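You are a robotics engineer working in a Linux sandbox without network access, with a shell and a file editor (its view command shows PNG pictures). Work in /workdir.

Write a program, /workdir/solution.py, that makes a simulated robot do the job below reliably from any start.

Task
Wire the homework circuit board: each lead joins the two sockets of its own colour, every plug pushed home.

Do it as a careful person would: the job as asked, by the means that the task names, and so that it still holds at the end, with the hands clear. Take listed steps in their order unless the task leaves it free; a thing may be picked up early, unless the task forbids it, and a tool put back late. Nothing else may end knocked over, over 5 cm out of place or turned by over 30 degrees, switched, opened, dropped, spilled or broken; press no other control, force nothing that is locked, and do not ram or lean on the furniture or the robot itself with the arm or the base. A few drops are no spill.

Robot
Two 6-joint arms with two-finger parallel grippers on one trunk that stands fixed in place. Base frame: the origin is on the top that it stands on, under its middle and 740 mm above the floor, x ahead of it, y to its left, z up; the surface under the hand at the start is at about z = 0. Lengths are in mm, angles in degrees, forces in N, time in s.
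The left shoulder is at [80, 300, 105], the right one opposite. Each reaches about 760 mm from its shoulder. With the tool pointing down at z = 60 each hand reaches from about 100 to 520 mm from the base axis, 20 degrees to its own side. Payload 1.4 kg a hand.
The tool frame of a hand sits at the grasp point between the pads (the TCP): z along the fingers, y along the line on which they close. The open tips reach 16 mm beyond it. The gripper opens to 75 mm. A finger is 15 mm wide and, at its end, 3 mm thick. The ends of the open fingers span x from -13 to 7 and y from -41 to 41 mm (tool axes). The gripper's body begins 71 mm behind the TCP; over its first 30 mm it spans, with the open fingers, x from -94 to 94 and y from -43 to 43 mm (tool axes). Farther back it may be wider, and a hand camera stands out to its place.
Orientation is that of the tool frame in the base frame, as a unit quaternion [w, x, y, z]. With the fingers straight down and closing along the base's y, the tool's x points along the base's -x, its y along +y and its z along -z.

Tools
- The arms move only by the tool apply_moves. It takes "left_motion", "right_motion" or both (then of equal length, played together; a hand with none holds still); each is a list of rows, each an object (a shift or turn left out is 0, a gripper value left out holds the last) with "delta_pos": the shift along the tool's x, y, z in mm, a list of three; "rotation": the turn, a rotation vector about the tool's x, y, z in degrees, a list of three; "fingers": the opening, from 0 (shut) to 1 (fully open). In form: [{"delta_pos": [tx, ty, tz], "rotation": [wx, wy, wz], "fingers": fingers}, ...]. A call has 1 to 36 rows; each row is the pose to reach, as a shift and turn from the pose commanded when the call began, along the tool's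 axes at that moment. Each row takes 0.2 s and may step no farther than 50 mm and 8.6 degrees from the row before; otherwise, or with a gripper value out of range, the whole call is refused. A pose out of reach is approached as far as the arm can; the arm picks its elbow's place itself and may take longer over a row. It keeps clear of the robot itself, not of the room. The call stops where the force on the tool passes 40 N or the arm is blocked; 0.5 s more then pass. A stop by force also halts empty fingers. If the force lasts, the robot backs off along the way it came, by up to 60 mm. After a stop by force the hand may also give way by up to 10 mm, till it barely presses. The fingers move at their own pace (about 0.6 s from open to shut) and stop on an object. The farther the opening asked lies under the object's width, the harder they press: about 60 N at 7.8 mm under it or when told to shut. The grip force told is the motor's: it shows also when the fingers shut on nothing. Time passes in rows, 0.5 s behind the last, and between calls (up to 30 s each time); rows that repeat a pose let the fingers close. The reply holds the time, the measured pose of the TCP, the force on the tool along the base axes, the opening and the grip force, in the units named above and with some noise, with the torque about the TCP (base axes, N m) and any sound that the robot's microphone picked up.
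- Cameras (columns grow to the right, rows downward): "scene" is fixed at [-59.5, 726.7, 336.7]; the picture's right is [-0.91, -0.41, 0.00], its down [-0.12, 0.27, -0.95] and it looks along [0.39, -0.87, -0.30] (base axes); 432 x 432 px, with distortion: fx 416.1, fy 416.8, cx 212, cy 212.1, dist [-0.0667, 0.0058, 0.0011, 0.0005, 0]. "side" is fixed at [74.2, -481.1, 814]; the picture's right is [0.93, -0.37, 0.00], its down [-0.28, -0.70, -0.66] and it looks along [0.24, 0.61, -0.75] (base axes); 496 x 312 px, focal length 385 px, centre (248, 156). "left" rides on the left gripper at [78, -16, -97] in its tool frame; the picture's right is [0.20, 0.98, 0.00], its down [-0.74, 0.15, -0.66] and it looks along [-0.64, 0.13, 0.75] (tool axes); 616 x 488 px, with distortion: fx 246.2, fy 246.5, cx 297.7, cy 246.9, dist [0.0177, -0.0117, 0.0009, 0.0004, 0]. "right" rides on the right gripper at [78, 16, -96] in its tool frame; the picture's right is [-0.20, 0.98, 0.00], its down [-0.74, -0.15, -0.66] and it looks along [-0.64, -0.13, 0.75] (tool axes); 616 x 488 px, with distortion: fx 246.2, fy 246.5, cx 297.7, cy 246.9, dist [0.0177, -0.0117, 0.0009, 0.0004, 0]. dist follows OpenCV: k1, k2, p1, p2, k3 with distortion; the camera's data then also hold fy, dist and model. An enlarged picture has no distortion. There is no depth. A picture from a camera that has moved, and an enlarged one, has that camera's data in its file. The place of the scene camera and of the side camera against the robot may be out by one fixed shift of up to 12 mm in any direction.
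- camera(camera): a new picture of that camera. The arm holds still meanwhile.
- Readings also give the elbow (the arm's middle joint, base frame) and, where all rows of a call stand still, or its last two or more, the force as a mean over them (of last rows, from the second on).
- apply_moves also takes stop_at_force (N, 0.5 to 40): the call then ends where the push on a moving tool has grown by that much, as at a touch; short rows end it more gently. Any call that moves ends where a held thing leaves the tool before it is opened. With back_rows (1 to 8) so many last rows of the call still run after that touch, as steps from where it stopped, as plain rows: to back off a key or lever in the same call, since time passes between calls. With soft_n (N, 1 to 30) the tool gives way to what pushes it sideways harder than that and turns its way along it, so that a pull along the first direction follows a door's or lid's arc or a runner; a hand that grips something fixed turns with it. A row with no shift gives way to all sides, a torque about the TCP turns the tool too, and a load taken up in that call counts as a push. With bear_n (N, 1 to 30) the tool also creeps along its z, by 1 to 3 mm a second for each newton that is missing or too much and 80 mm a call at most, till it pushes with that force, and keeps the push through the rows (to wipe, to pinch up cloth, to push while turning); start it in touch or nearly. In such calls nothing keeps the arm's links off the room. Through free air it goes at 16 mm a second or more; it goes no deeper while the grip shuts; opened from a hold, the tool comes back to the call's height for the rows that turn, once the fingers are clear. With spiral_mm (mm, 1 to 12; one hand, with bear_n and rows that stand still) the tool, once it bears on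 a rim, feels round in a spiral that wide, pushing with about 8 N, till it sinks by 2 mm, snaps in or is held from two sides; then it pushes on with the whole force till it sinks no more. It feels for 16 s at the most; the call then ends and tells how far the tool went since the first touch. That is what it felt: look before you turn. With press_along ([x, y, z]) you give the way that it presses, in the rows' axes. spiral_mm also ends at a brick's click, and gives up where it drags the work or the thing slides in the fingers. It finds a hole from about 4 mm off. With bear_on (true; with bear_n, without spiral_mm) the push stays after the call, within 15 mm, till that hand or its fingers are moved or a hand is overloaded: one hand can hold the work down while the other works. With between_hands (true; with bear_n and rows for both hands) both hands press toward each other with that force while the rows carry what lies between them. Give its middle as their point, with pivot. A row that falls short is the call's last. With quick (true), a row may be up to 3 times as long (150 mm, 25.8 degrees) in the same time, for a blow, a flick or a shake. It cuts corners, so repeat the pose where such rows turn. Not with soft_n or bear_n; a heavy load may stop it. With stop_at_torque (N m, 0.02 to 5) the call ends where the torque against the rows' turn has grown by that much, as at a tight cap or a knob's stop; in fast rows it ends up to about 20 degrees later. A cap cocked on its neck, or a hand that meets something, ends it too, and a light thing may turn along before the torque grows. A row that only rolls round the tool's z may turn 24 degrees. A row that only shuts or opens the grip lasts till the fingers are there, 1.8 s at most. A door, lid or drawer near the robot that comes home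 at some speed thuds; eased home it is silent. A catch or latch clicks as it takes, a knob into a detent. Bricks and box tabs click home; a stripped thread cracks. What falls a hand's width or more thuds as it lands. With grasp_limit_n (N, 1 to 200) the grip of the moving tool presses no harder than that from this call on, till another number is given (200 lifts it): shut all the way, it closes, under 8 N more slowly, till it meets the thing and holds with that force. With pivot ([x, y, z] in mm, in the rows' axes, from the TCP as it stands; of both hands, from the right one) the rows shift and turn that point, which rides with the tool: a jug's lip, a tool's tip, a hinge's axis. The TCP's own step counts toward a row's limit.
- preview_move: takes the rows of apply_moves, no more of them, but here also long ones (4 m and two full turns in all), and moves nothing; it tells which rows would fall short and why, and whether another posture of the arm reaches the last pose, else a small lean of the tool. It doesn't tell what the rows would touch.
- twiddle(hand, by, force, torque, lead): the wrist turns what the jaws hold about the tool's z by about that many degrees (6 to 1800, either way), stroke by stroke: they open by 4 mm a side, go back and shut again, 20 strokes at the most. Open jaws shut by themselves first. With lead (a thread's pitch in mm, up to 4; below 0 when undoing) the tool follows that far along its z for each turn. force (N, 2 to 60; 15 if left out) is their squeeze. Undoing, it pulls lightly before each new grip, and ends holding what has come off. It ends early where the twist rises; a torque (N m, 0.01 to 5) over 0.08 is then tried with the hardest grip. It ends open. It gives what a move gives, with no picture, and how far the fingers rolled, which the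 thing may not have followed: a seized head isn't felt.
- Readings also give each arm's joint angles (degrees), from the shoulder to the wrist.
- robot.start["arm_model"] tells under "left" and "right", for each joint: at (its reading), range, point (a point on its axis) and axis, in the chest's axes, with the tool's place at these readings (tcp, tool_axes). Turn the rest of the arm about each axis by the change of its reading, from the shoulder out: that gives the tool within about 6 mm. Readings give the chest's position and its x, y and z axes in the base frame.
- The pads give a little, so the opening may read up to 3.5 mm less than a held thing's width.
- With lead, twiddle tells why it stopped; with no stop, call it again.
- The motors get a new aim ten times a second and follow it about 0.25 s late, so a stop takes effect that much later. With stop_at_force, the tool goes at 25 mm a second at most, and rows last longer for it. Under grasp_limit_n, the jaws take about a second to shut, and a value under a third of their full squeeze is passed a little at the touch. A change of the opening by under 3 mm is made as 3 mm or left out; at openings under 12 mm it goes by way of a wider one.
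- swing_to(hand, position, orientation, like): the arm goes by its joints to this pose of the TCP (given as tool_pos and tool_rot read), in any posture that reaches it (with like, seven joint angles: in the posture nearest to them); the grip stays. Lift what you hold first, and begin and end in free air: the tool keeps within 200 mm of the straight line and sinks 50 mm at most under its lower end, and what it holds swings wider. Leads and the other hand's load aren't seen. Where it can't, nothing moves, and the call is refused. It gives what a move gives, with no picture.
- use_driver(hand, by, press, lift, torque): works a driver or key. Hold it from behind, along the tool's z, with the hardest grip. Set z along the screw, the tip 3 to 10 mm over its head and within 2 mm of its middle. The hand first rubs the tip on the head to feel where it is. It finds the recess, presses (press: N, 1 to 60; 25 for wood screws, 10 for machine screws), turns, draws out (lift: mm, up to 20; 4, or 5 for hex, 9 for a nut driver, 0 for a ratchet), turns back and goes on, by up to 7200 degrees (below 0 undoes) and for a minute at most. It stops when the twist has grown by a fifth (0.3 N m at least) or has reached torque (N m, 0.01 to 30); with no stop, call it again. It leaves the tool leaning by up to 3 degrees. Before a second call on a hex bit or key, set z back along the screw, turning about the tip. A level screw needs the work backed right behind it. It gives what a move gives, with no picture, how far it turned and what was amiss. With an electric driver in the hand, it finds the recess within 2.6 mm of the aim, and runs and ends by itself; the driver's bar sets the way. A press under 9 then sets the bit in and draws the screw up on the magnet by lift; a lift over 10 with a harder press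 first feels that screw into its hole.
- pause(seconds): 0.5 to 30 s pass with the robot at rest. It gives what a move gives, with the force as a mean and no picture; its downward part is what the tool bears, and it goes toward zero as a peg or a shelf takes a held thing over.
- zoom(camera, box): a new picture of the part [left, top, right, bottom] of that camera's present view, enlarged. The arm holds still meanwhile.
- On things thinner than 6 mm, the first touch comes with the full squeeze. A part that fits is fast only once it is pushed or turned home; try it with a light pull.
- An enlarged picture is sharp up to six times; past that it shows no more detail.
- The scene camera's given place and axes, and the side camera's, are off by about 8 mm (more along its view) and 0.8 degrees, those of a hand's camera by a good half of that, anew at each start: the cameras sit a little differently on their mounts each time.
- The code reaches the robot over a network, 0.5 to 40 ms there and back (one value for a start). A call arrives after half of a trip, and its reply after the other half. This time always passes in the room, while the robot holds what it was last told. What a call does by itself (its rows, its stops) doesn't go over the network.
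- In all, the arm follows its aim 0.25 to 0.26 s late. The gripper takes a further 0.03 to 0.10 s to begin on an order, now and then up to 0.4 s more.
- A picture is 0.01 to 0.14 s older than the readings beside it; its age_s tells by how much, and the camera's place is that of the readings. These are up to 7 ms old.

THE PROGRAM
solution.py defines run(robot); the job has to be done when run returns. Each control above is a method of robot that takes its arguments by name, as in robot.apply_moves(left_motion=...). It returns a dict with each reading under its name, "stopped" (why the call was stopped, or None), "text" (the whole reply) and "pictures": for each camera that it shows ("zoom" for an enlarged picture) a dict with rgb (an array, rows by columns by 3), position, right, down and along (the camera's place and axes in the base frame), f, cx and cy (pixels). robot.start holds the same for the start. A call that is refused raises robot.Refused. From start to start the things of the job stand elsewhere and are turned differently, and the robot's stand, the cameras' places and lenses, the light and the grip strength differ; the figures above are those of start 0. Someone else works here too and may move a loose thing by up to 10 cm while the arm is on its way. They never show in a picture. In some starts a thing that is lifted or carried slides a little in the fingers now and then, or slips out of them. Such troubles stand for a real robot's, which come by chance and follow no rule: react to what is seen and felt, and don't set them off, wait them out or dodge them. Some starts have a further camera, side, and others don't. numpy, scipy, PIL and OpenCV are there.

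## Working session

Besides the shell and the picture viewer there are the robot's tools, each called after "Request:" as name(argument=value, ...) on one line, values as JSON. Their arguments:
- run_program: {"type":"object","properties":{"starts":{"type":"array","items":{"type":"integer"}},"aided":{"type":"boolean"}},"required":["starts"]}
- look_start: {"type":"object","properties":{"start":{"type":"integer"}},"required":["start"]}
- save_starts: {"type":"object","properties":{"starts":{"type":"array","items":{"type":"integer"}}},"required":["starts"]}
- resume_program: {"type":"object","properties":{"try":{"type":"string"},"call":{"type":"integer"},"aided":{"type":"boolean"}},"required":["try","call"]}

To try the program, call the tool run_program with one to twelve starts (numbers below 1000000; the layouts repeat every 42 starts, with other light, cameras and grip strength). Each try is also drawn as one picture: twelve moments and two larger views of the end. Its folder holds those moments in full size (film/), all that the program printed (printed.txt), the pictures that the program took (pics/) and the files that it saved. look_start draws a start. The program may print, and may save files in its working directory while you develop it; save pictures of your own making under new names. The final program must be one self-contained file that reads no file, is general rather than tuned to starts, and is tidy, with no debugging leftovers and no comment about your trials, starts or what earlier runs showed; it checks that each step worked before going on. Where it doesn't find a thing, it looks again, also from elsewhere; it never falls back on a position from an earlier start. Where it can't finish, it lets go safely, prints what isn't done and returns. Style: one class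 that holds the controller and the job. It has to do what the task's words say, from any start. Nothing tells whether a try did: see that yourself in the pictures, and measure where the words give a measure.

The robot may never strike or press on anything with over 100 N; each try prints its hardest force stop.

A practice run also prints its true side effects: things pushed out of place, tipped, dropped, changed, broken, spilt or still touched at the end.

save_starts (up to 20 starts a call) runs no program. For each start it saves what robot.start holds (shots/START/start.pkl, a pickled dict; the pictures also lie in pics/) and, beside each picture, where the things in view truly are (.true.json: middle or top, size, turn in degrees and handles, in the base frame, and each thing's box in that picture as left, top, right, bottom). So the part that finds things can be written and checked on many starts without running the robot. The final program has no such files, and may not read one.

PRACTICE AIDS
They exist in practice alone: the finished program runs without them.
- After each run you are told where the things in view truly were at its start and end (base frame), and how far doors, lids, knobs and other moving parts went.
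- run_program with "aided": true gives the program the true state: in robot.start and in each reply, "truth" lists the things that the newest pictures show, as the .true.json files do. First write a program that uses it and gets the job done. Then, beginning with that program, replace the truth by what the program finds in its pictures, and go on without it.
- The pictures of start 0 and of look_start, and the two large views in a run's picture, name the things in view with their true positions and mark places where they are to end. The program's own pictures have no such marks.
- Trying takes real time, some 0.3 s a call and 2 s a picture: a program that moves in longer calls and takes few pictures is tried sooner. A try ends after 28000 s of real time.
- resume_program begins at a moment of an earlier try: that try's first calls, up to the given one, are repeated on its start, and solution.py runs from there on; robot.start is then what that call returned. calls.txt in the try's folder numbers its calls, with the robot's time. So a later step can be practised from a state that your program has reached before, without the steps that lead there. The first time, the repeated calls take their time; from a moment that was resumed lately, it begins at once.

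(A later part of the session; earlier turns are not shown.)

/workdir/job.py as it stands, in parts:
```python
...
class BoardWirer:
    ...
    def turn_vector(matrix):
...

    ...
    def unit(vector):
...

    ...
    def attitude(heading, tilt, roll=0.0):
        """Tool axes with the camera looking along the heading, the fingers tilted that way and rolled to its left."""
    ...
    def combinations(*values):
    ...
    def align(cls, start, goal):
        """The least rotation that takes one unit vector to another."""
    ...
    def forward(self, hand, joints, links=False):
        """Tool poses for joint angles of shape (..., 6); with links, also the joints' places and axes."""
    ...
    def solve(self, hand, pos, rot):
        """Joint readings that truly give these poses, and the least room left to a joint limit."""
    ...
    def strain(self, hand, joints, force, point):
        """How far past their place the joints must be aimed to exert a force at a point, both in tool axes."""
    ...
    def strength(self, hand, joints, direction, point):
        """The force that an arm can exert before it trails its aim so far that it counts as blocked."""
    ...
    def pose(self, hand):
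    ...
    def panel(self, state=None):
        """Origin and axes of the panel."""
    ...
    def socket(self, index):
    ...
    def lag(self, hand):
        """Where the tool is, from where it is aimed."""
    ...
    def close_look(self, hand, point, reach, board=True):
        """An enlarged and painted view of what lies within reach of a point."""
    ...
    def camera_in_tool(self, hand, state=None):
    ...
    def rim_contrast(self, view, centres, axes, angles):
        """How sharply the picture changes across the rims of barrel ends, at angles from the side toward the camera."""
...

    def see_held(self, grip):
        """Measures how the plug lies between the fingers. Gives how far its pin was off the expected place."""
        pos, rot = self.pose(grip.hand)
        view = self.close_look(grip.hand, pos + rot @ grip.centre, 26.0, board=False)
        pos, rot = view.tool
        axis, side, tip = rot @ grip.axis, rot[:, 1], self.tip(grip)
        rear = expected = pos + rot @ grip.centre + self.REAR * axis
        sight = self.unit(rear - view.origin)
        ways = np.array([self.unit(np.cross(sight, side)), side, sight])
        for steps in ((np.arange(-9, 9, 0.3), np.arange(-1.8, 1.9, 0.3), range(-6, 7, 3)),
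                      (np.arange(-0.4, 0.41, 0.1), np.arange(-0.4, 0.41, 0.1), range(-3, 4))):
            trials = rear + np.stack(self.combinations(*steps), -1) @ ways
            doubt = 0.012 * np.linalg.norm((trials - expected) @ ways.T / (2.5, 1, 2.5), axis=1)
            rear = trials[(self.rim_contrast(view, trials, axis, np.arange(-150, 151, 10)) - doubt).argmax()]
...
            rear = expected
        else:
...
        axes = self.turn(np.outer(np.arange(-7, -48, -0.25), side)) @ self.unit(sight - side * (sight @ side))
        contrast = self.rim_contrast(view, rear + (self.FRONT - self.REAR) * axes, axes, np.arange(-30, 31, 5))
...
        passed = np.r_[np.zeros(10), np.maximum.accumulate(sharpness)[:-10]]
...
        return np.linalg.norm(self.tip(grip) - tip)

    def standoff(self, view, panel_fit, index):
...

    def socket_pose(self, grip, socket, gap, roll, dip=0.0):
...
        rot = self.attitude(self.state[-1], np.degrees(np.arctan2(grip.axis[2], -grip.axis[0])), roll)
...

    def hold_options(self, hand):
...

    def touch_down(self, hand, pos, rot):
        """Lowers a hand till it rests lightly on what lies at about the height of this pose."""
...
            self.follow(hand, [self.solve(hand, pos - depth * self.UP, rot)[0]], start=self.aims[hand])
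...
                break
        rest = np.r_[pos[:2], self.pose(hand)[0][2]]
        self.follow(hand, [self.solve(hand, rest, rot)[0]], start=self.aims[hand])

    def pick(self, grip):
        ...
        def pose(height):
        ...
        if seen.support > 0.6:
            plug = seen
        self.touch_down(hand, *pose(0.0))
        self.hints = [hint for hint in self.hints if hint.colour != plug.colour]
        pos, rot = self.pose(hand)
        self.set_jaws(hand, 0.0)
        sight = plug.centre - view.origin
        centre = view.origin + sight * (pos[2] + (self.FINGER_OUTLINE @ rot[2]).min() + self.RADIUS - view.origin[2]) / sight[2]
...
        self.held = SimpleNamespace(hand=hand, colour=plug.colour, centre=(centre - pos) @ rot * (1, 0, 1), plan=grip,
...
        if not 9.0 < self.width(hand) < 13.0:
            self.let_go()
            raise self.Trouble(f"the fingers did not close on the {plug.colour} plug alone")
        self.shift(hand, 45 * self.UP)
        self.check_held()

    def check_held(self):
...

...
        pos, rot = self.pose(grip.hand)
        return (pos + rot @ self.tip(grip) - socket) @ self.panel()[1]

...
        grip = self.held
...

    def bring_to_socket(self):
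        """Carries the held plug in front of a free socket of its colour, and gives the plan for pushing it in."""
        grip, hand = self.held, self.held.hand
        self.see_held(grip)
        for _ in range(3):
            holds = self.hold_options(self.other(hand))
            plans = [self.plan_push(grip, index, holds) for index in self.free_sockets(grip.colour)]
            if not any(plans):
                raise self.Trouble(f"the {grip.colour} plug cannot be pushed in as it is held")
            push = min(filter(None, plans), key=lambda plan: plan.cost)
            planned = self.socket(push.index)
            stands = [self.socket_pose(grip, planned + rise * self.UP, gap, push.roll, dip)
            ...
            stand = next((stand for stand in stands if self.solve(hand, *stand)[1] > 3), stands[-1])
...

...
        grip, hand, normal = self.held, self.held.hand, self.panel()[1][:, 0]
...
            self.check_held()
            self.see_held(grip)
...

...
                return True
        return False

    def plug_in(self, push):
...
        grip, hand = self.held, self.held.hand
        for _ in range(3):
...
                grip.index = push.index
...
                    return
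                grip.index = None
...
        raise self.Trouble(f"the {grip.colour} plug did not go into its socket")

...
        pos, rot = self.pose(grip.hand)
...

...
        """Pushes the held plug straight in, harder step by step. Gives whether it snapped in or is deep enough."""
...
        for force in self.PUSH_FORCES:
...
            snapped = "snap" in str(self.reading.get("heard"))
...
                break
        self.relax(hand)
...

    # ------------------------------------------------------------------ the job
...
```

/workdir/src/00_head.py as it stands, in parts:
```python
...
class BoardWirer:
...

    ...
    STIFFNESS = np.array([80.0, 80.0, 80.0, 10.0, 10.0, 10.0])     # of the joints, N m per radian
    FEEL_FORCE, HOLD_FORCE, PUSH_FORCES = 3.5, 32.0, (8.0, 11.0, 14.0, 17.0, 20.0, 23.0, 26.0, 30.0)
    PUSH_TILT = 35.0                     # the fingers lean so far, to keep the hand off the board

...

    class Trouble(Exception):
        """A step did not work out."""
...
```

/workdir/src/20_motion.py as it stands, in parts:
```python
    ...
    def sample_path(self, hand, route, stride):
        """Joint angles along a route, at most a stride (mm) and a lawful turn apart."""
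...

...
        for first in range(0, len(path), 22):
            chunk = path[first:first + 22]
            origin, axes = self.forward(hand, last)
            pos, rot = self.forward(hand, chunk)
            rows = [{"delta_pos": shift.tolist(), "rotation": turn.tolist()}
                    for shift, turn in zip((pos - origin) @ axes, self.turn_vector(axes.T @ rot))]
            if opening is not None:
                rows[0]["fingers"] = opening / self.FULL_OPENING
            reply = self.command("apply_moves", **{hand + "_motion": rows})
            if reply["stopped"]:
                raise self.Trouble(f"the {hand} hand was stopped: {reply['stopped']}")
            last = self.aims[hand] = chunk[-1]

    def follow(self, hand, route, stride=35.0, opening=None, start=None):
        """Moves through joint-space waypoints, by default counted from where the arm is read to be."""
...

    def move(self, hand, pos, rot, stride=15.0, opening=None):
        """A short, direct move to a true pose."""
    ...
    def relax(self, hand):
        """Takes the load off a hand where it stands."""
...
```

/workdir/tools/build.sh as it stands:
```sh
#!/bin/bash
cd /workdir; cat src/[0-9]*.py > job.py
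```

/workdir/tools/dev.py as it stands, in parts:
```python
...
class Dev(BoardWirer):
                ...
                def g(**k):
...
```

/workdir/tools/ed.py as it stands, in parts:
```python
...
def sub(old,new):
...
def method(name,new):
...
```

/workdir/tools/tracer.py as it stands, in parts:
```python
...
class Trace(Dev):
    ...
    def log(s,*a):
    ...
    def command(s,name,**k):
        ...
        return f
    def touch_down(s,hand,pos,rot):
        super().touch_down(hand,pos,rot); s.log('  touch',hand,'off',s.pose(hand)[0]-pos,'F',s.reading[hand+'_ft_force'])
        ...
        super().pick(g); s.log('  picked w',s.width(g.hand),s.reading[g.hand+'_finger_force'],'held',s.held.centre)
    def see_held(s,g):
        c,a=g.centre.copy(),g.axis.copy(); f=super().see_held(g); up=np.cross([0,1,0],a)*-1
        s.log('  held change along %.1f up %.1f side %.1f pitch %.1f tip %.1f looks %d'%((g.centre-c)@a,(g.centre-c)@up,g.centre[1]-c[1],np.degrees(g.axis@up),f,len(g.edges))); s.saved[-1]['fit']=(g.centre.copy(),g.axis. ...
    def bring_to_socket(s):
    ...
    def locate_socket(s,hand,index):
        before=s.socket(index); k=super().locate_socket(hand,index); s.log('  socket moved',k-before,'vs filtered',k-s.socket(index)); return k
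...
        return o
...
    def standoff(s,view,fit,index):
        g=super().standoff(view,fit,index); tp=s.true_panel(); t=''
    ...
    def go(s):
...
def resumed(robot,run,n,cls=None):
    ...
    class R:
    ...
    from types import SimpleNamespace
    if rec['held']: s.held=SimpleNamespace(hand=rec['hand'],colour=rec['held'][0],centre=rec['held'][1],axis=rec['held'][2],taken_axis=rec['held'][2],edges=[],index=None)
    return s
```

```bash
cd /workdir && cat tools/ed.py | head -30 && python3 - <<'EOF'
import sys; sys.path.insert(0,'tools')
from ed import *
method('follow','''    def play(self, hand, path, last, opening=None):
        """Sends postures as rows, counted from a posture that stands for the present aim."""
        for first in range(0, len(path), 22):
            chunk = path[first:first + 22]
            origin, axes = self.forward(hand, last)
            pos, rot = self.forward(hand, chunk)
            rows = [{"delta_pos": shift.tolist(), "rotation": turn.tolist()}
                    for shift, turn in zip((pos - origin) @ axes, self.turn_vector(axes.T @ rot))]
            if opening is not None:
                rows[0]["fingers"] = opening / self.FULL_OPENING
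            reply = self.command("apply_moves", **{hand + "_motion": rows})
            if reply["stopped"]:
                raise self.Trouble(f"the {hand} hand was stopped: {reply['stopped']}")
            last = self.aims[hand] = chunk[-1]

    def follow(self, hand, route, stride=35.0, opening=None, start=None):
        """Moves through joint-space waypoints, by default counted from where the arm is read to be."""
        start = self.joints(hand) if start is None else start
        self.play(hand, self.sample_path(hand, [start] + list(route), stride), start, opening)
''')
method('touch_down','''    def touch_down(self, hand, pos, rot):
        """Lowers a hand till it rests lightly on what lies at about the height of this pose."""
        self.move(hand, pos - self.UP, rot, stride=8.0)
        for depth in (6.0, 11.0, 16.0):
            height = self.pose(hand)[0][2]
            self.follow(hand, [self.solve(hand, pos - depth * self.UP, rot)[0]], start=self.aims[hand])
            if height - self.pose(hand)[0][2] < 2.5:
                break
        rest = np.r_[pos[:2], self.pose(hand)[0][2]]
        self.follow(hand, [self.solve(hand, rest, rot)[0]], start=self.aims[hand])
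''')
method('depth','''    def offset(self, grip, socket):
        """Where the tip of the held plug is, from a socket, in the panel's axes."""
        pos, rot = self.pose(grip.hand)
        return (pos + rot @ self.tip(grip) - socket) @ self.panel()[1]

    def pin_aims(self, push, places, force):
        """Joint aims that press the tip of the held plug toward the panel with a force, at these places."""
        grip = self.held
        pos, rot = self.socket_pose(grip, places, 0.0, push.roll)
        joints = self.solve(grip.hand, pos, np.broadcast_to(rot, pos.shape + (3,)))[0]
        return joints + self.strain(grip.hand, joints, force * grip.axis, self.tip(grip))
''')
method('socket_pose','''    def socket_pose(self, grip, socket, gap, roll, dip=0.0):
        """The tool's pose with the pin of a held plug a gap in front of a socket, dipping by an angle."""
        axes = self.panel()[1]
        rot = self.attitude(self.state[-1], np.degrees(np.arctan2(grip.axis[2], -grip.axis[0])), roll)
        rot = self.turn(dip * axes[:, 1]) @ self.align(rot @ grip.axis, axes[:, 0]) @ rot
        return socket - gap * axes[:, 0] - rot @ self.tip(grip), rot
''')
method('peck','''    def touch_panel(self, push):
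        """Sets the pin on the panel just above its socket. Gives the place aimed at, and that of the hole."""
        grip, hand, normal = self.held, self.held.hand, self.panel()[1][:, 0]
        for gap, rise in ((26.0, 2.0), (13.0, 6.0)):
            self.move(hand, *self.socket_pose(grip, self.socket(push.index) + rise * self.UP, gap, push.roll), stride=8.0)
            self.check_held()
            self.see_held(grip)
        place = self.locate_socket(hand, push.index) + 6 * self.UP
        self.follow(hand, [self.pin_aims(push, place, force) for force in (0.0, self.FEEL_FORCE)], stride=6.0)
        # The camera tells the tip's direction well but its distance badly; the touch supplies that.
        socket, (pos, rot) = self.locate_socket(hand, push.index), self.pose(hand)
        sight = rot @ (self.tip(grip) - self.camera_in_tool(hand)[0])
        depth = self.offset(grip, socket)[0]
        return place, socket + sight / (sight @ normal) * (depth if depth < 5.5 else 0.0)

    def feel_for_hole(self, push, place, hole):
        """Rubs the pin round on the panel in shrinking spirals till it sinks in. Gives whether it did."""
        grip, axes = self.held, self.panel()[1]
        angles, shrink = np.arange(22) * 0.62, np.linspace(1, 0, 22)[:, None]
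        for radius in (2.5, 4.0, 5.5, 7.0, 9.0):
            place = place - axes @ (self.offset(grip, hole) * (0, 1, 1))
            spiral = radius * shrink * (np.outer(np.cos(angles + radius), axes[:, 1]) + np.outer(np.sin(angles + radius), self.UP))
            self.play(grip.hand, self.pin_aims(push, place + spiral, self.FEEL_FORCE), self.aims[grip.hand])
            if self.offset(grip, hole)[0] > 3.0:
                return True
        return False
''')
method('plug_in','''    def plug_in(self, push):
        """Guides the pin of the held plug into its socket and pushes it home."""
        grip, hand = self.held, self.held.hand
        for _ in range(3):
            place, hole = self.touch_panel(push)
            if self.feel_for_hole(push, place, hole):
                grip.index = push.index
                if self.push_home(push, hole):
                    return
                grip.index = None
            self.draw_back(push, hole)
        raise self.Trouble(f"the {grip.colour} plug did not go into its socket")

    def draw_back(self, push, hole):
        """Takes the pin straight back from the panel, or out of its socket."""
        grip, normal = self.held, self.panel()[1][:, 0]
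        pos, rot = self.pose(grip.hand)
        tip = pos + rot @ self.tip(grip)
        if self.offset(grip, hole)[0] > 3.0:
            self.follow(grip.hand, [self.pin_aims(push, tip, -4.0)], stride=10.0, start=self.aims[grip.hand])
        self.follow(grip.hand, [self.pin_aims(push, tip - 30 * normal, 0.0)], stride=10.0, start=self.aims[grip.hand])
''')
method('push_home','''    def push_home(self, push, hole):
        """Pushes the held plug straight in, harder step by step. Gives whether it snapped in or is deep enough."""
        grip, hand, full = self.held, self.held.hand, self.TIP - self.FRONT
        home = hole + self.panel()[1] @ np.r_[full, self.offset(grip, hole)[1:]]
        most = self.strength(hand, self.joints(hand), grip.axis, self.tip(grip))
        for force in self.PUSH_FORCES:
            self.follow(hand, [self.pin_aims(push, home, min(force, most))], stride=12.0, start=self.aims[hand])
            snapped = "snap" in str(self.reading.get("heard"))
            if self.offset(grip, hole)[0] > full + 14 or snapped or force > most:
                break
        self.relax(hand)
        return snapped or self.offset(grip, self.locate_socket(hand, grip.index))[0] > full - 3
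''')
sub('''    HOLD_FORCE, PUSH_FORCES = 32.0, (8.0,''','''    FEEL_FORCE, HOLD_FORCE, PUSH_FORCES = 3.5, 32.0, (8.0,''')
method('see_held','''    def see_held(self, grip):
        """Measures how the plug lies between the fingers. Gives how far its pin was off the expected place."""
        pos, rot = self.pose(grip.hand)
        view = self.close_look(grip.hand, pos + rot @ grip.centre, 26.0, board=False)
        pos, rot = view.tool
        axis, side, tip = rot @ grip.axis, rot[:, 1], self.tip(grip)
        rear = expected = pos + rot @ grip.centre + self.REAR * axis
        sight = self.unit(rear - view.origin)
        ways = np.array([self.unit(np.cross(sight, side)), side, sight])
        for steps in ((np.arange(-9, 9, 0.3), np.arange(-1.8, 1.9, 0.3), range(-6, 7, 3)),
                      (np.arange(-0.4, 0.41, 0.1), np.arange(-0.4, 0.41, 0.1), range(-3, 4))):
            trials = rear + np.stack(self.combinations(*steps), -1) @ ways
            doubt = 0.012 * np.linalg.norm((trials - expected) @ ways.T / (2.5, 1, 2.5), axis=1)
            rear = trials[(self.rim_contrast(view, trials, axis, np.arange(-150, 151, 10)) - doubt).argmax()]
        if grip.edges and abs((rear - expected) @ ways[0]) < 0.6:
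            rear = expected
        else:
            grip.edges = []
        # The front end is the first sharp edge along the barrel's back that stays put from look to look.
        axes = self.turn(np.outer(np.arange(-7, -48, -0.25), side)) @ self.unit(sight - side * (sight @ side))
        contrast = self.rim_contrast(view, rear + (self.FRONT - self.REAR) * axes, axes, np.arange(-30, 31, 5))
        grip.edges.append(contrast - np.r_[contrast[:8], contrast[:-8]])
        sharpness = (np.mean(grip.edges, axis=0) + np.median(grip.edges, axis=0)) / 2
        passed = np.r_[np.zeros(10), np.maximum.accumulate(sharpness)[:-10]]
        doubt = 0.5 * np.linalg.norm(axes - rot @ grip.taken_axis, axis=1)
        axis = axes[(sharpness - 0.7 * np.maximum(passed, 0.12) - doubt).argmax()]
        grip.centre, grip.axis = (rear - self.REAR * axis - pos) @ rot, axis @ rot
        return np.linalg.norm(self.tip(grip) - tip)
''')
sub('''        self.held = SimpleNamespace(hand=hand, colour=plug.colour, centre=(centre - pos) @ rot * (1, 0, 1), plan=grip,
                                    axis=self.unit(plug.axis * (1, 1, 0) @ rot * (1, 0, 1)), measured=False, index=None)
''','''        axis = self.unit(plug.axis * (1, 1, 0) @ rot * (1, 0, 1))
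        self.held = SimpleNamespace(hand=hand, colour=plug.colour, centre=(centre - pos) @ rot * (1, 0, 1), plan=grip,
                                    axis=axis, taken_axis=axis, edges=[], index=None)
''')
sub('''        grip, hand = self.held, self.held.hand
        for _ in range(3):
            holds =''','''        grip, hand = self.held, self.held.hand
        self.see_held(grip)
        for _ in range(3):
            holds =''')
EOF
python3 - <<'EOF'
import re
p='/workdir/tools/tracer.py'; s=open(p).read()
a=s.index('    def depth(s,grip,socket):'); b=s.index('    def standoff(')
s=s[:a]+'''    def offset(s,grip,socket):
        o=super().offset(grip,socket)
        if getattr(s,'_n',0)!=s.ncall:
            s._n=s.ncall; P,R=s.pose(grip.hand); A=s.panel()[1]; F=np.array(s.reading[grip.hand+'_ft_force'])@A
            s.log('    tip',sys._getframe(1).f_code.co_name[:5],o,'axis',np.degrees((R@grip.axis)@A)[1:],'F',F.round(),'lag %.0f'%np.linalg.norm(s.lag(grip.hand)))
        return o
    def pin_aims(s,push,places,force):
        s.force=force; return super().pin_aims(push,places,force)
    def push_home(s,push,hole):
        ok=super().push_home(push,hole); s.offset(s.held,hole); s.log('   pushed',ok,'at %.0f N'%s.force); return ok
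'''+s[b:]
s=s.replace("measured=False,index=None","taken_axis=rec['held'][2],edges=[],index=None")
s=s.replace("""s.log('  held change along %.1f up %.1f side %.1f pitch %.1f tip %.1f'%((g.centre-c)@a,(g.centre-c)@up,g.centre[1]-c[1],np.degrees(g.axis@up),f))""",
"""s.log('  held change along %.1f up %.1f side %.1f pitch %.1f tip %.1f looks %d'%((g.centre-c)@a,(g.centre-c)@up,g.centre[1]-c[1],np.degrees(g.axis@up),f,len(g.edges))); s.saved[-1]['fit']=(g.centre.copy(),g.axis.copy())""")
open(p,'w').write(s)
EOF
tools/build.sh; cat > solution.py <<'EOF'
import sys; sys.path.insert(0,'/workdir/tools')
from tracer import *
def run(robot):
    w=Trace(robot); w.limit=8; w.patience=3; w.go()
EOF
```

```text
import glob
def sub(old,new):
    hits=[f for f in sorted(glob.glob('/workdir/src/*.py')) if old in open(f).read()]
    assert len(hits)==1,(hits,old)
    s=open(hits[0]).read(); assert s.count(old)==1,(s.count(old),old); open(hits[0],'w').write(s.replace(old,new))

import re
def method(name,new):
    for f in sorted(glob.glob('/workdir/src/*.py')):
        s=open(f).read(); m=re.search(r'^    def '+name+r'\(.*?(?=^    (?:def |@|# ---)|^def |\Z)',s,re.S|re.M)
        if m: open(f,'w').write(s[:m.start()]+(new.strip('\n')+'\n\n' if new.strip() else '')+s[m.end():]); return
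    raise KeyError(name)
```

Request:
run_program(starts=[0], aided=true)

```text
start 0: the program ran to its end; ended at 801 s after 508 calls; force stops 0; side effects: none; picture: runs/018_start0/film.png
truly, at the start (base frame, mm): yellow test lead middle [212.0, 104.0, 6.0]; yellow banana plug middle [201.0, 231.0, 6.0], turned -1.0 degrees; yellow banana plug middle [242.0, 230.0, 6.0], turned -1.0 degrees; blue test lead middle [286.0, 86.0, 4.0]; blue banana plug middle [271.0, 212.0, 6.0], turned 0.0 degrees; blue banana plug middle [312.0, 212.0, 6.0], turned 0.0 degrees; red test lead middle [391.0, -26.0, 4.0]; black test lead middle [352.0, 93.0, 4.0]; black banana plug middle [346.0, 212.0, 6.0], turned -3.0 degrees; black banana plug middle [386.0, 210.0, 6.0], turned -3.0 degrees; homework circuit board middle [520.0, 115.0, 62.0], turned -82.0 degrees; yellow fish t-shirt middle [476.0, 628.0, 32.0], its own corners (two of the hem, then the upper outer ends) [[458.0, 619.0, 21.0], [479.0, 613.0, 1.0], [495.0, 688.0, 1.0], [500.0, 523.0, 8.0]], the middle of its top edge [538.0, 624.0, 1.0], 19% lying open
truly, at the end (base frame, mm): yellow test lead middle [341.0, 124.0, 28.0]; yellow banana plug middle [441.0, 248.0, 45.0], turned -81.0 degrees; yellow banana plug middle [471.0, 45.0, 45.0], turned -81.0 degrees; blue test lead middle [407.0, 52.0, 31.0]; blue banana plug middle [446.0, 207.0, 45.0], turned -79.0 degrees; blue banana plug middle [478.0, 5.0, 45.0], turned 98.0 degrees; red test lead middle [430.0, 110.0, 48.0]; red banana plug middle [452.0, 166.0, 45.0], turned 97.0 degrees; red banana plug middle [466.0, 86.0, 45.0], turned -81.0 degrees; black test lead middle [405.0, 33.0, 19.0]; black banana plug middle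 [460.0, 126.0, 45.0], turned -81.0 degrees; black banana plug middle [483.0, -36.0, 45.0], turned 97.0 degrees; yellow fish t-shirt middle [476.0, 628.0, 32.0], its own corners (two of the hem, then the upper outer ends) [[458.0, 619.0, 21.0], [479.0, 613.0, 1.0], [495.0, 688.0, 1.0], [500.0, 523.0, 8.0]], the middle of its top edge [538.0, 624.0, 1.0], 19% lying open; homework circuit board middle [522.0, 115.0, 62.0], turned -81.0 degrees
the yellow plug cannot be pushed in as it is held
the yellow plug cannot be pushed in as it is held
seated [0, 1, 2, 3, 4, 5, 6, 7] calls 508 real 1086 s
```

View /workdir/runs/018_start0/film.png

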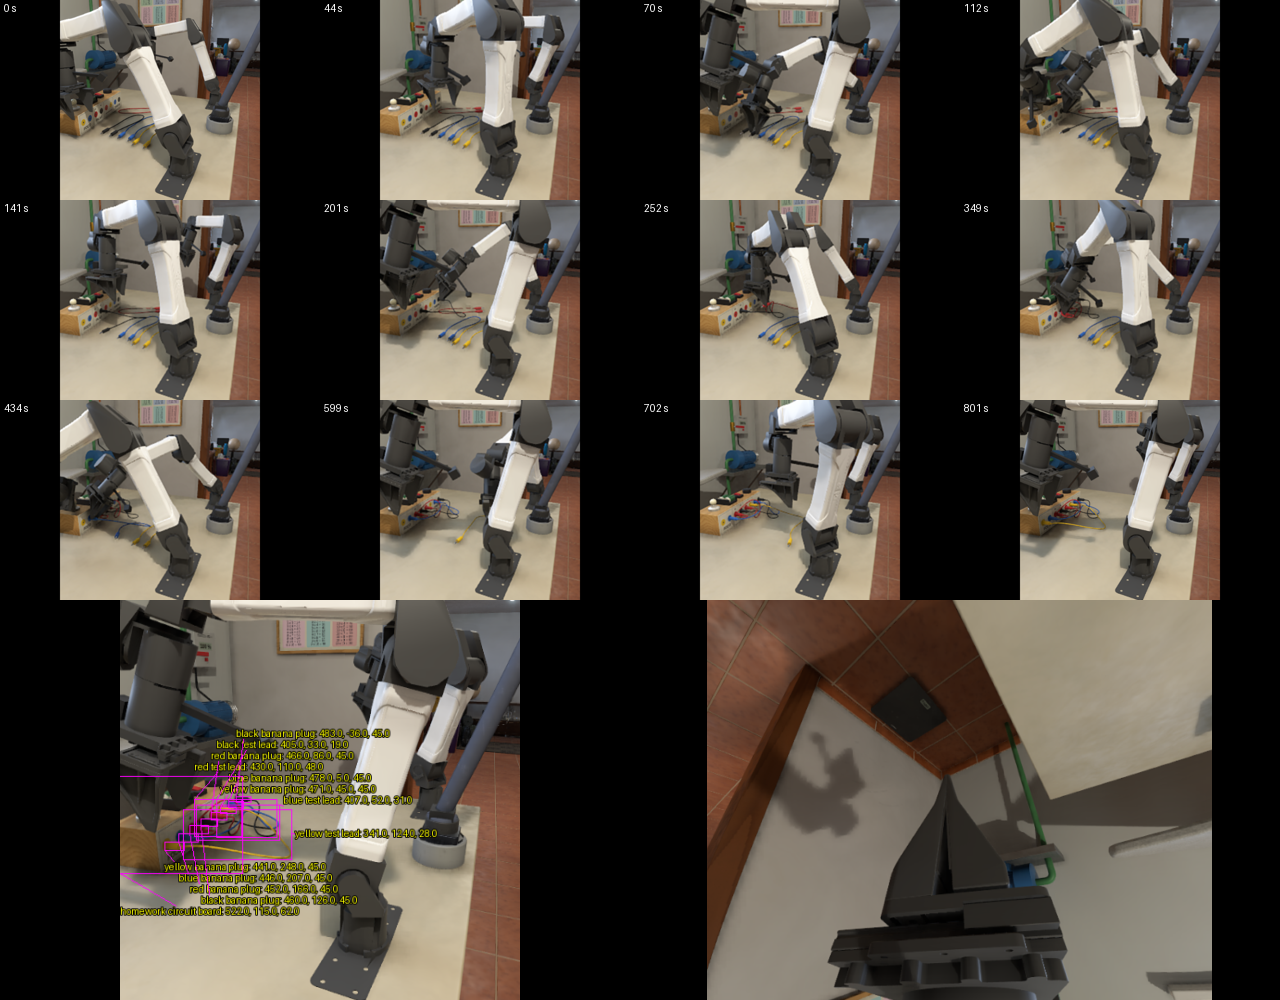

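```bash
cd /workdir && sed -n 1,48p runs/018_start0/trace.txt | cut -c1-170; echo ....; grep -E "PLAN|pushed|CHECK|TROUBLE|tip touch|tip feel| touch " runs/018_start0/trace.txt | cut -c1-150 | tail -n +12
```

```text
[36 54s] survey left [333. 184. 150.] yellow(235,228,91|1.26) blue(265,211,92|1.11) blue(306,212,92|0.96) black(339,213,89|1.19) black(380,213,88|1.07)
[37 54s]   inspect black [339. 213.] -> [339.3 214.1   5.9] 89 score 1.18 lead 0.93 sup 0.94 true [345.8 208.    6. ] 87 tilt 90
[38 54s]   inspect black [380. 213.] -> [379.8 213.5   5.8] 89 score 1.21 lead 0.94 sup 0.90 true [385.8 206.    6. ] 87 tilt 90
[38 54s] PLAN black [339. 214.] right flip 0.0 tilt 35.0 ahead 11.2 open 25.0 cost 0.0 land None
[42 67s]   inspect black [339. 214.] -> [338.8 213.7   6.3] 89 score 1.06 lead 0.50 sup 0.84 true [345.8 208.    6. ] 87 tilt 90
[44 68s]   low look [340.2 216.7   5.9] 90 sup 0.90
[48 71s]   touch right off [-1.1 -0.9  2.2] F [-4.3, -5.3, -1.9]
[50 74s]   picked w 10.9 60.0 held [ 0.6 -0.  12.5]
[51 74s]   held change along 0.5 up -1.7 side 0.3 pitch -1.7 tip 2.6 looks 1
[53 79s]   held change along -0.0 up -0.1 side -0.0 pitch -0.2 tip 0.2 looks 2
[54 79s]   socket moved [ 0.1 -0.4 -0.4] vs filtered [-0.   0.  -0.4]
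[54 79s]   push 3 roll 15.0 holder [ 15. 123.  36.] hd -60 tilt 52 force 32 cost 3.0
[58 86s]   touch left off [-0.4 -2.3  4.4] F [-0.2, -0.1, -1.1]
[60 90s]   holding [ 10.6 126.8  26. ] F [0.5, -0.2, 28.1] turn [ 1.   2.  -0.3]
[62 92s]   held change along -0.0 up 0.0 side 0.0 pitch 0.0 tip 0.0 looks 3
[64 93s]   held change along 0.0 up 0.0 side 0.0 pitch 0.0 tip 0.0 looks 4
[65 93s]   socket moved [ 2.1  0.9 -0.2] vs filtered [ 0.1 -0.  -0.2]
[67 96s]   socket moved [1.9 0.2 0.2] vs filtered [ 0.1 -0.   0.2]
[67 96s]     tip touch [-2.5  1.3  4.7] axis [ 0.5 -0.1] F [-4.  2. -0.] lag 25
[68 100s]     tip feel_ [2.9 0.1 0.4] axis [0.2 0.5] F [-3. -0. -1.] lag 23
[69 105s]     tip feel_ [ 4.9  0.3 -0.3] axis [0.1 0.6] F [-3. -0. -0.] lag 21
[70 107s]     tip push_ [12.3 -0.1 -0.9] axis [-0.1 -0.2] F [-17.  -6.  -1.] lag 59
[71 108s]     tip push_ [13.5 -0.3 -0.1] axis [ 0.2 -0.1] F [-18.  -3.  -1.] lag 78
[72 109s]     tip push_ [14.6 -0.7 -0. ] axis [-0.1 -0.1] F [-21.  -4.  -0.] lag 98
[73 110s]     tip push_ [15.7 -0.7  0.6] axis [-0.2 -0. ] F [-18.   0.   2.] lag 117
[74 110s]     tip push_ [16.7 -1.3  1. ] axis [-0.4  0.1] F [-24.  -3.   2.] lag 137
[75 112s]     tip push_ [17.6 -1.6  0.7] axis [-0.6  0.2] F [-31.  -6.  -0.] lag 157
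[76 112s]     reply None {'heard': 'snap'}
[76 112s]     tip push_ [25.3 -2.6  2.8] axis [-1.2  1.6] F [-24.   0.   2.] lag 171
[78 117s]     tip push_ [16.6  0.5  0.8] axis [0.3 0.5] F [1. 0. 0.] lag 1
[78 117s]    pushed True at 26 N
[89 138s] CHECK 3 gap -0.8 fit 219 true gap 0.5 board [472.6 107.2  44. ] 9.0
[91 140s] survey left [334. 183. 149.] yellow(235,229,91|1.27) blue(265,212,93|1.09) blue(306,214,93|0.96) black(381,214,80|1.08)
[92 140s]   inspect black [381. 214.] -> [380.6 214.2   5.8] 81 score 1.21 lead 0.91 sup 0.94 true [386.2 205.1   6. ] 79 tilt 90
[92 140s] PLAN black [381. 214.] right flip 0.0 tilt 40.0 ahead 12.5 open 25.0 cost 0.3 land None
[96 152s]   inspect black [381. 214.] -> [380.5 217.    5.7] 82 score 1.01 lead 0.53 sup 0.84 true [386.2 205.1   6. ] 79 tilt 90
[98 154s]   low look [380.7 215.6   5.6] 82 sup 0.71
[101 156s]   touch right off [-1.3  0.6  1. ] F [-3.1, -2.1, -0.7]
[103 158s]   picked w 10.9 60.0 held [-0.  -0.  13.2]
[104 158s]   held change along -0.1 up -0.5 side 0.5 pitch -1.0 tip 1.2 looks 1
[106 163s]   held change along -0.0 up 0.0 side 0.0 pitch 0.1 tip 0.1 looks 2
[107 163s]   socket moved [-1.5 -0.8 -0.6] vs filtered [ 0.3  0.1 -0.6]
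[107 163s]   push 7 roll 15.0 holder [20. -8. 36.] hd 15 tilt 36 force 32 cost 3.4
[111 171s]   touch left off [1.6 1.1 3.1] F [-6.0, 4.2, -2.1]
[113 175s]   holding [15.  -5.9 23.7] F [-3.3, 1.4, 25.9] turn [ 0.9  1.9 -0.4]
[115 178s]   held change along -0.0 up -0.0 side 0.0 pitch -0.0 tip 0.0 looks 3
[117 179s]   held change along 0.0 up 0.0 side 0.0 pitch 0.0 tip 0.0 looks 4
[118 179s]   socket moved [ 1.4  0.2 -0.8] vs filtered [ 0.7  0.3 -0.8]
....
[120 182s]     tip touch [-3.3  0.4  5.4] axis [ 0.5 -0.5] F [-7. -0. -1.] lag 26
[121 187s]     tip feel_ [4.3 0.3 0.7] axis [0.  0.4] F [-3.  1. -1.] lag 23
[124 191s]    pushed True at 11 N
[134 206s] CHECK 7 gap 0.2 fit 135 true gap -5.2 board [472.6 107.2  44. ] 9.0
[145 224s] PLAN red [285. -57.] left flip 0.0 tilt 35.0 ahead 11.2 open 25.0 cost 0.0 land None
[153 237s]   touch left off [1.  1.5 3.5] F [2.3, -2.1, 0.6]
[164 255s]   touch right off [0.5 0.8 1.7] F [-7.6, -0.1, -1.7]
[173 266s]     tip touch [-3.3  0.4  4.3] axis [-0.3 -0.2] F [-5.  2. -1.] lag 24
[174 271s]     tip feel_ [ 5.  -0.   0.9] axis [0.2 0.3] F [-2.  1.  1.] lag 20
[177 275s]    pushed True at 11 N
[187 290s] CHECK 4 gap -0.5 fit 209 true gap -0.2 board [472.6 107.2  44. ] 9.0
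[197 307s] PLAN red [284. -96.] left flip 0.0 tilt 35.0 ahead 11.2 open 25.0 cost 0.3 land None
[207 323s]   touch left off [-1.2 -0.1  5.3] F [-4.7, 5.9, -0.4]
[218 341s]   touch right off [ 0.7 -2.   1.5] F [-4.7, -2.1, -1.4]
[227 352s]     tip touch [-3.4  0.1  4.2] axis [-0.2 -0.3] F [-4. -0.  1.] lag 26
[228 356s]     tip feel_ [4.5 0.2 0.2] axis [0.4 0.2] F [-3.  1. -2.] lag 23
[230 359s]    pushed True at 8 N
[240 375s] CHECK 2 gap 0.2 fit 180 true gap -6.8 board [472.6 107.2  44. ] 9.0
[244 377s] PLAN blue [265. 213.] right flip 0.0 tilt 35.0 ahead 11.2 open 25.0 cost 0.0 land None
[253 394s]   touch right off [ 0.9 -0.7  3.5] F [-3.6, -5.6, 0.5]
[263 410s]   touch left off [ 0.3 -3.9  4.5] F [-1.1, -0.5, -0.6]
[272 420s]     tip touch [-1.6  0.3  5.4] axis [ 0.4 -0.4] F [3. 5. 2.] lag 25
[273 425s]     tip feel_ [ 4.8 -0.4  0.6] axis [-0.3  0.8] F [-5. -1. -0.] lag 21
[277 430s]    pushed True at 11 N
[289 452s] CHECK 1 gap 0.3 fit 149 true gap 0.7 board [472.6 107.2  44. ] 9.0
[292 454s] PLAN blue [319. 223.] right flip 0.0 tilt 40.0 ahead 15.5 open 25.0 cost 0.6 land None
[301 471s]   touch right off [1.5 0.1 1.8] F [5.5, 5.8, 2.0]
[311 486s]   touch left off [0.4 0.9 6.8] F [-5.9, 1.3, -2.9]
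[320 497s]     tip touch [-2.3  2.1  4.5] axis [ 0.5 -0.4] F [-6. -0. -2.] lag 25
[321 502s]     tip feel_ [0.1 2.  2.6] axis [0.8 0. ] F [-4. -0.  0.] lag 24
[322 507s]     tip feel_ [ 4.4 -0.   0.4] axis [0.5 0.8] F [-3.  1. -2.] lag 21
[328 514s]    pushed True at 17 N
[339 535s] CHECK 6 gap -1.1 fit 163 true gap -7.2 board [472.6 107.2  44. ] 9.0
[343 539s] PLAN yellow [194. 230.] right flip 0.0 tilt 35.0 ahead 11.2 open 25.0 cost 0.0 land None
[352 556s]   touch right off [-0.2  1.2  5.2] F [0.0, 0.0, 0.7]
[355 558s] TROUBLE the yellow plug cannot be pushed in as it is held
[361 568s]   touch right off [0.7 2.9 6.3] F [-0.5, -0.7, -1.2]
[369 580s] PLAN yellow [141. 155.] right flip 0.0 tilt 35.0 ahead 11.2 open 25.0 cost 0.1 land None
[378 596s]   touch right off [1.2 0.4 6.8] F [-0.3, -1.4, -1.3]
[381 599s] TROUBLE the yellow plug cannot be pushed in as it is held
[386 608s]   touch right off [ 0.2 -0.8  5.8] F [0.9, 2.5, -0.8]
[394 620s] PLAN yellow [231. 214.] right flip 0.0 tilt 35.0 ahead 14.2 open 19.0 cost 0.7 land None
[403 636s]   touch right off [0.2 1.3 4.3] F [-0.2, -1.5, 1.2]
[413 651s]   touch left off [ 2.8 -1.5  3.8] F [1.1, 0.3, -0.3]
[422 661s]     tip touch [-2.5 -0.1  5.2] axis [ 0.4 -0.2] F [-5. -1. -0.] lag 24
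[423 666s]     tip feel_ [4.3 0.6 0.7] axis [0.1 0.6] F [-5. -0. -1.] lag 20
[427 671s]    pushed True at 14 N
[438 692s] CHECK 5 gap 0.6 fit 175 true gap 1.3 board [472.6 107.2  44. ] 9.0
[445 702s] PLAN yellow [192. 213.] right flip 0.0 tilt 30.0 ahead 10.0 open 25.0 cost 4.7 land (array([316., 181.,  17.]), 26)
[454 718s]   touch right off [-0.8 -0.1  5.7] F [0.7, 2.5, -0.1]
[460 728s]   touch right off [ 0.4 -0.3  3.4] F [-3.8, -6.1, -2.1]
[467 739s] PLAN yellow [321. 185.] left flip 0.0 tilt 30.0 ahead 13.0 open 25.0 cost 0.7 land None
[474 748s]   touch left off [ 0.1 -0.9  1.6] F [-0.8, -0.3, 1.4]
[485 764s]   touch right off [ 0.1 -2.1  5.6] F [-2.0, -2.7, -1.1]
[494 775s]     tip touch [-1.8 -0.2  5.8] axis [-0.1 -0.1] F [-6.  1. -0.] lag 27
[495 780s]     tip feel_ [5.5 0.  0.9] axis [0.1 0.7] F [-2.  0. -1.] lag 22
[497 783s]    pushed True at 8 N
[507 798s] CHECK 0 gap -0.5 fit 113 true gap -0.8 board [472.6 107.2  44. ] 9.0
```

```bash
cd /workdir && cp job.py /workdir/runs/job_018.py; grep -E "tip push|pushed True|holding|push [0-9]" runs/018_start0/trace.txt | cut -c1-130 | tail -n +12; echo; awk -F'[][ ]' '$2>=343 && $2<=406' runs/018_start0/trace.txt | grep -v survey | cut -c1-170
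```

```text
[107 163s]   push 7 roll 15.0 holder [20. -8. 36.] hd 15 tilt 36 force 32 cost 3.4
[113 175s]   holding [15.  -5.9 23.7] F [-3.3, 1.4, 25.9] turn [ 0.9  1.9 -0.4]
[122 188s]     tip push_ [13.9  0.1  1.3] axis [ 0.3 -0.2] F [-4.  2.  1.] lag 58
[123 189s]     tip push_ [16.3  0.4  2. ] axis [0.  0.2] F [-7.  1. -0.] lag 77
[124 191s]     tip push_ [13.6  0.6 -0.3] axis [ 0.5 -0.8] F [0. 1. 0.] lag 3
[124 191s]    pushed True at 11 N
[160 247s]   push 4 roll 0.0 holder [  18. -154.   36.] hd 90 tilt 60 force 31 cost 3.0
[166 259s]   holding [  29.8 -153.9   22. ] F [4.4, 1.0, 28.4] turn [-3.1 -3.3 -0.7]
[175 272s]     tip push_ [13.6  1.2  1.2] axis [-0.2  0.3] F [-13.   3.   1.] lag 54
[176 273s]     tip push_ [18.4  1.5  1.9] axis [0.3 0.6] F [-8. -3. -1.] lag 69
[177 275s]     tip push_ [15.  -0.2  0. ] axis [-0.1 -0.1] F [-3.  3. -2.] lag 4
[177 275s]    pushed True at 11 N
[214 333s]   push 2 roll 0.0 holder [  15. -123.   36.] hd 90 tilt 44 force 32 cost 4.2
[220 345s]   holding [   9.6 -129.5   23.3] F [1.7, -0.4, 30.9] turn [-2.7  1.1 -0.4]
[229 358s]     tip push_ [16.1  0.8  0.7] axis [0.1 0.1] F [-12.   6.  -3.] lag 55
[230 359s]     tip push_ [13.7 -0.9 -0.1] axis [-0.2 -0.6] F [ 1. -2.  1.] lag 3
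[230 359s]    pushed True at 8 N
[259 402s]   push 1 roll 30.0 holder [ 18. 154.  36.] hd -75 tilt 60 force 32 cost 3.7
[265 414s]   holding [ 23.  152.6  26.7] F [-0.8, -0.8, 27.3] turn [ 0.7 -1.1 -0.9]
[274 426s]     tip push_ [14.3 -0.9  1. ] axis [ 0.1 -0.3] F [-2.  7.  4.] lag 59
[275 427s]     tip push_ [17.9 -1.5  0.9] axis [-0.2  0.3] F [-9.  3.  2.] lag 78
[277 430s]     tip push_ [12.6  0.7  0.2] axis [ 0.7 -0.2] F [5. 4. 2.] lag 0
[277 430s]    pushed True at 11 N
[307 479s]   push 6 roll 30.0 holder [20. -8. 36.] hd 0 tilt 28 force 32 cost 3.4
[313 490s]   holding [12.5 -4.7 25.6] F [2.0, -1.6, 25.7] turn [ 0.5  3.1 -0.3]
[323 508s]     tip push_ [13.9  0.1  0.8] axis [ 0.3 -0.4] F [-17.  -2.  -0.] lag 57
[324 509s]     tip push_ [14.9  0.   1.7] axis [ 0.2 -0.2] F [-14.  -1.   1.] lag 76
[325 510s]     tip push_ [16.5 -0.2  1.8] axis [-0.1  0. ] F [-16.   0.  -1.] lag 96
[326 511s]     tip push_ [19.4 -0.5  2.6] axis [-0.3  0.7] F [-18.  -1.   2.] lag 115
[328 514s]     tip push_ [14.7  1.3 -0.4] axis [ 0.8 -0.4] F [-7. -1. -0.] lag 0
[328 514s]    pushed True at 17 N
[409 644s]   push 5 roll 0.0 holder [20. 88. 36.] hd -45 tilt 44 force 31 cost 3.8
[415 655s]   holding [16.3 89.6 24.7] F [1.1, 0.1, 28.8] turn [0.3 2.  0.1]
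[424 667s]     tip push_ [12.8  0.5  0.4] axis [0.4 0.1] F [-13.  -2.  -0.] lag 56
[425 668s]     tip push_ [13.7  0.5  0.9] axis [ 0.4 -0. ] F [-15.  -0.   0.] lag 74
[426 669s]     tip push_ [17.3  0.5  1.3] axis [0.  0.5] F [-18.  -4.  -1.] lag 91
[427 671s]     tip push_ [13.9  0.4  0.1] axis [ 0.5 -0.1] F [3. 3. 2.] lag 3
[427 671s]    pushed True at 14 N
[480 755s]   push 0 roll 0.0 holder [ 22. -79.  36.] hd 15 tilt 36 force 28 cost 4.9
[487 768s]   holding [ 10.4 -85.5  27. ] F [2.2, 0.9, 25.6] turn [-2.7  2.  -0.8]
[496 781s]     tip push_ [17.   0.3  1.8] axis [0.1 0.4] F [-5.  0.  1.] lag 60
[497 783s]     tip push_ [14.8 -0.6  0.4] axis [-0.1 -0.2] F [ 2. -2.  2.] lag 2
[497 783s]    pushed True at 8 N

[343 539s]   inspect yellow [235. 229.] -> [235.2 230.1   6.1] 91 score 1.24 lead 0.83 sup 0.97 true [241.9 226.    6. ] 89 tilt 90
[343 539s] PLAN yellow [194. 230.] right flip 0.0 tilt 35.0 ahead 11.2 open 25.0 cost 0.0 land None
[347 552s]   inspect yellow [194. 230.] -> [193.1 238.4   7. ] 92 score 1.19 lead 0.65 sup 1.00 true [200.9 227.    6. ] 89 tilt 90
[349 553s]   low look [195.2 237.9   7.2] 92 sup 1.00
[352 556s]   touch right off [-0.2  1.2  5.2] F [0.0, 0.0, 0.7]
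[354 558s]   picked w 10.5 60.2 held [5.2 0.  9.2]
[355 558s]   held change along 0.2 up 0.1 side 0.5 pitch -1.3 tip 0.8 looks 1
[355 558s] TROUBLE the yellow plug cannot be pushed in as it is held
[361 568s]   touch right off [0.7 2.9 6.3] F [-0.5, -0.7, -1.2]
[368 580s]   inspect yellow [140. 154.] -> [140.8 155.    6.3] 113 score 1.27 lead 0.97 sup 1.00 true [146.4 154.3   6. ] 111 tilt 90
[369 580s]   inspect yellow [230. 215.] -> [230.4 215.5   6.1] 88 score 1.21 lead 0.83 sup 1.00 true [237.7 211.    6. ] 86 tilt 90
[369 580s] PLAN yellow [141. 155.] right flip 0.0 tilt 35.0 ahead 11.2 open 25.0 cost 0.1 land None
[373 592s]   inspect yellow [141. 155.] -> [139.5 164.5   7.1] 114 score 1.20 lead 0.67 sup 1.00 true [146.4 154.3   6. ] 111 tilt 90
[375 594s]   low look [137.5 164.6   7.6] 114 sup 1.00
[378 596s]   touch right off [1.2 0.4 6.8] F [-0.3, -1.4, -1.3]
[380 599s]   picked w 10.5 59.9 held [6.1 0.  8.6]
[381 599s]   held change along 2.0 up -0.2 side 0.5 pitch 0.4 tip 2.1 looks 1
[381 599s] TROUBLE the yellow plug cannot be pushed in as it is held
[386 608s]   touch right off [ 0.2 -0.8  5.8] F [0.9, 2.5, -0.8]
[393 620s]   inspect yellow [189. 212.] -> [189.2 212.3   6.2] 111 score 1.29 lead 1.00 sup 1.00 true [196.3 210.2   6. ] 109 tilt 90
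[394 620s]   inspect yellow [230. 213.] -> [230.8 214.4   6.2] 104 score 1.24 lead 0.83 sup 1.00 true [237.8 211.1   6. ] 102 tilt 90
[394 620s] PLAN yellow [231. 214.] right flip 0.0 tilt 35.0 ahead 14.2 open 19.0 cost 0.7 land None
[398 632s]   inspect yellow [231. 214.] -> [230.2 220.7   6.9] 105 score 1.15 lead 0.50 sup 1.00 true [237.8 211.1   6. ] 102 tilt 90
[400 634s]   low look [228.7 220.9   6.9] 105 sup 0.97
[403 636s]   touch right off [0.2 1.3 4.3] F [-0.2, -1.5, 1.2]
[405 639s]   picked w 10.5 59.9 held [ 1.6  0.  11.8]
[406 639s]   held change along 1.1 up -0.0 side 0.5 pitch -0.1 tip 1.2 looks 1
```

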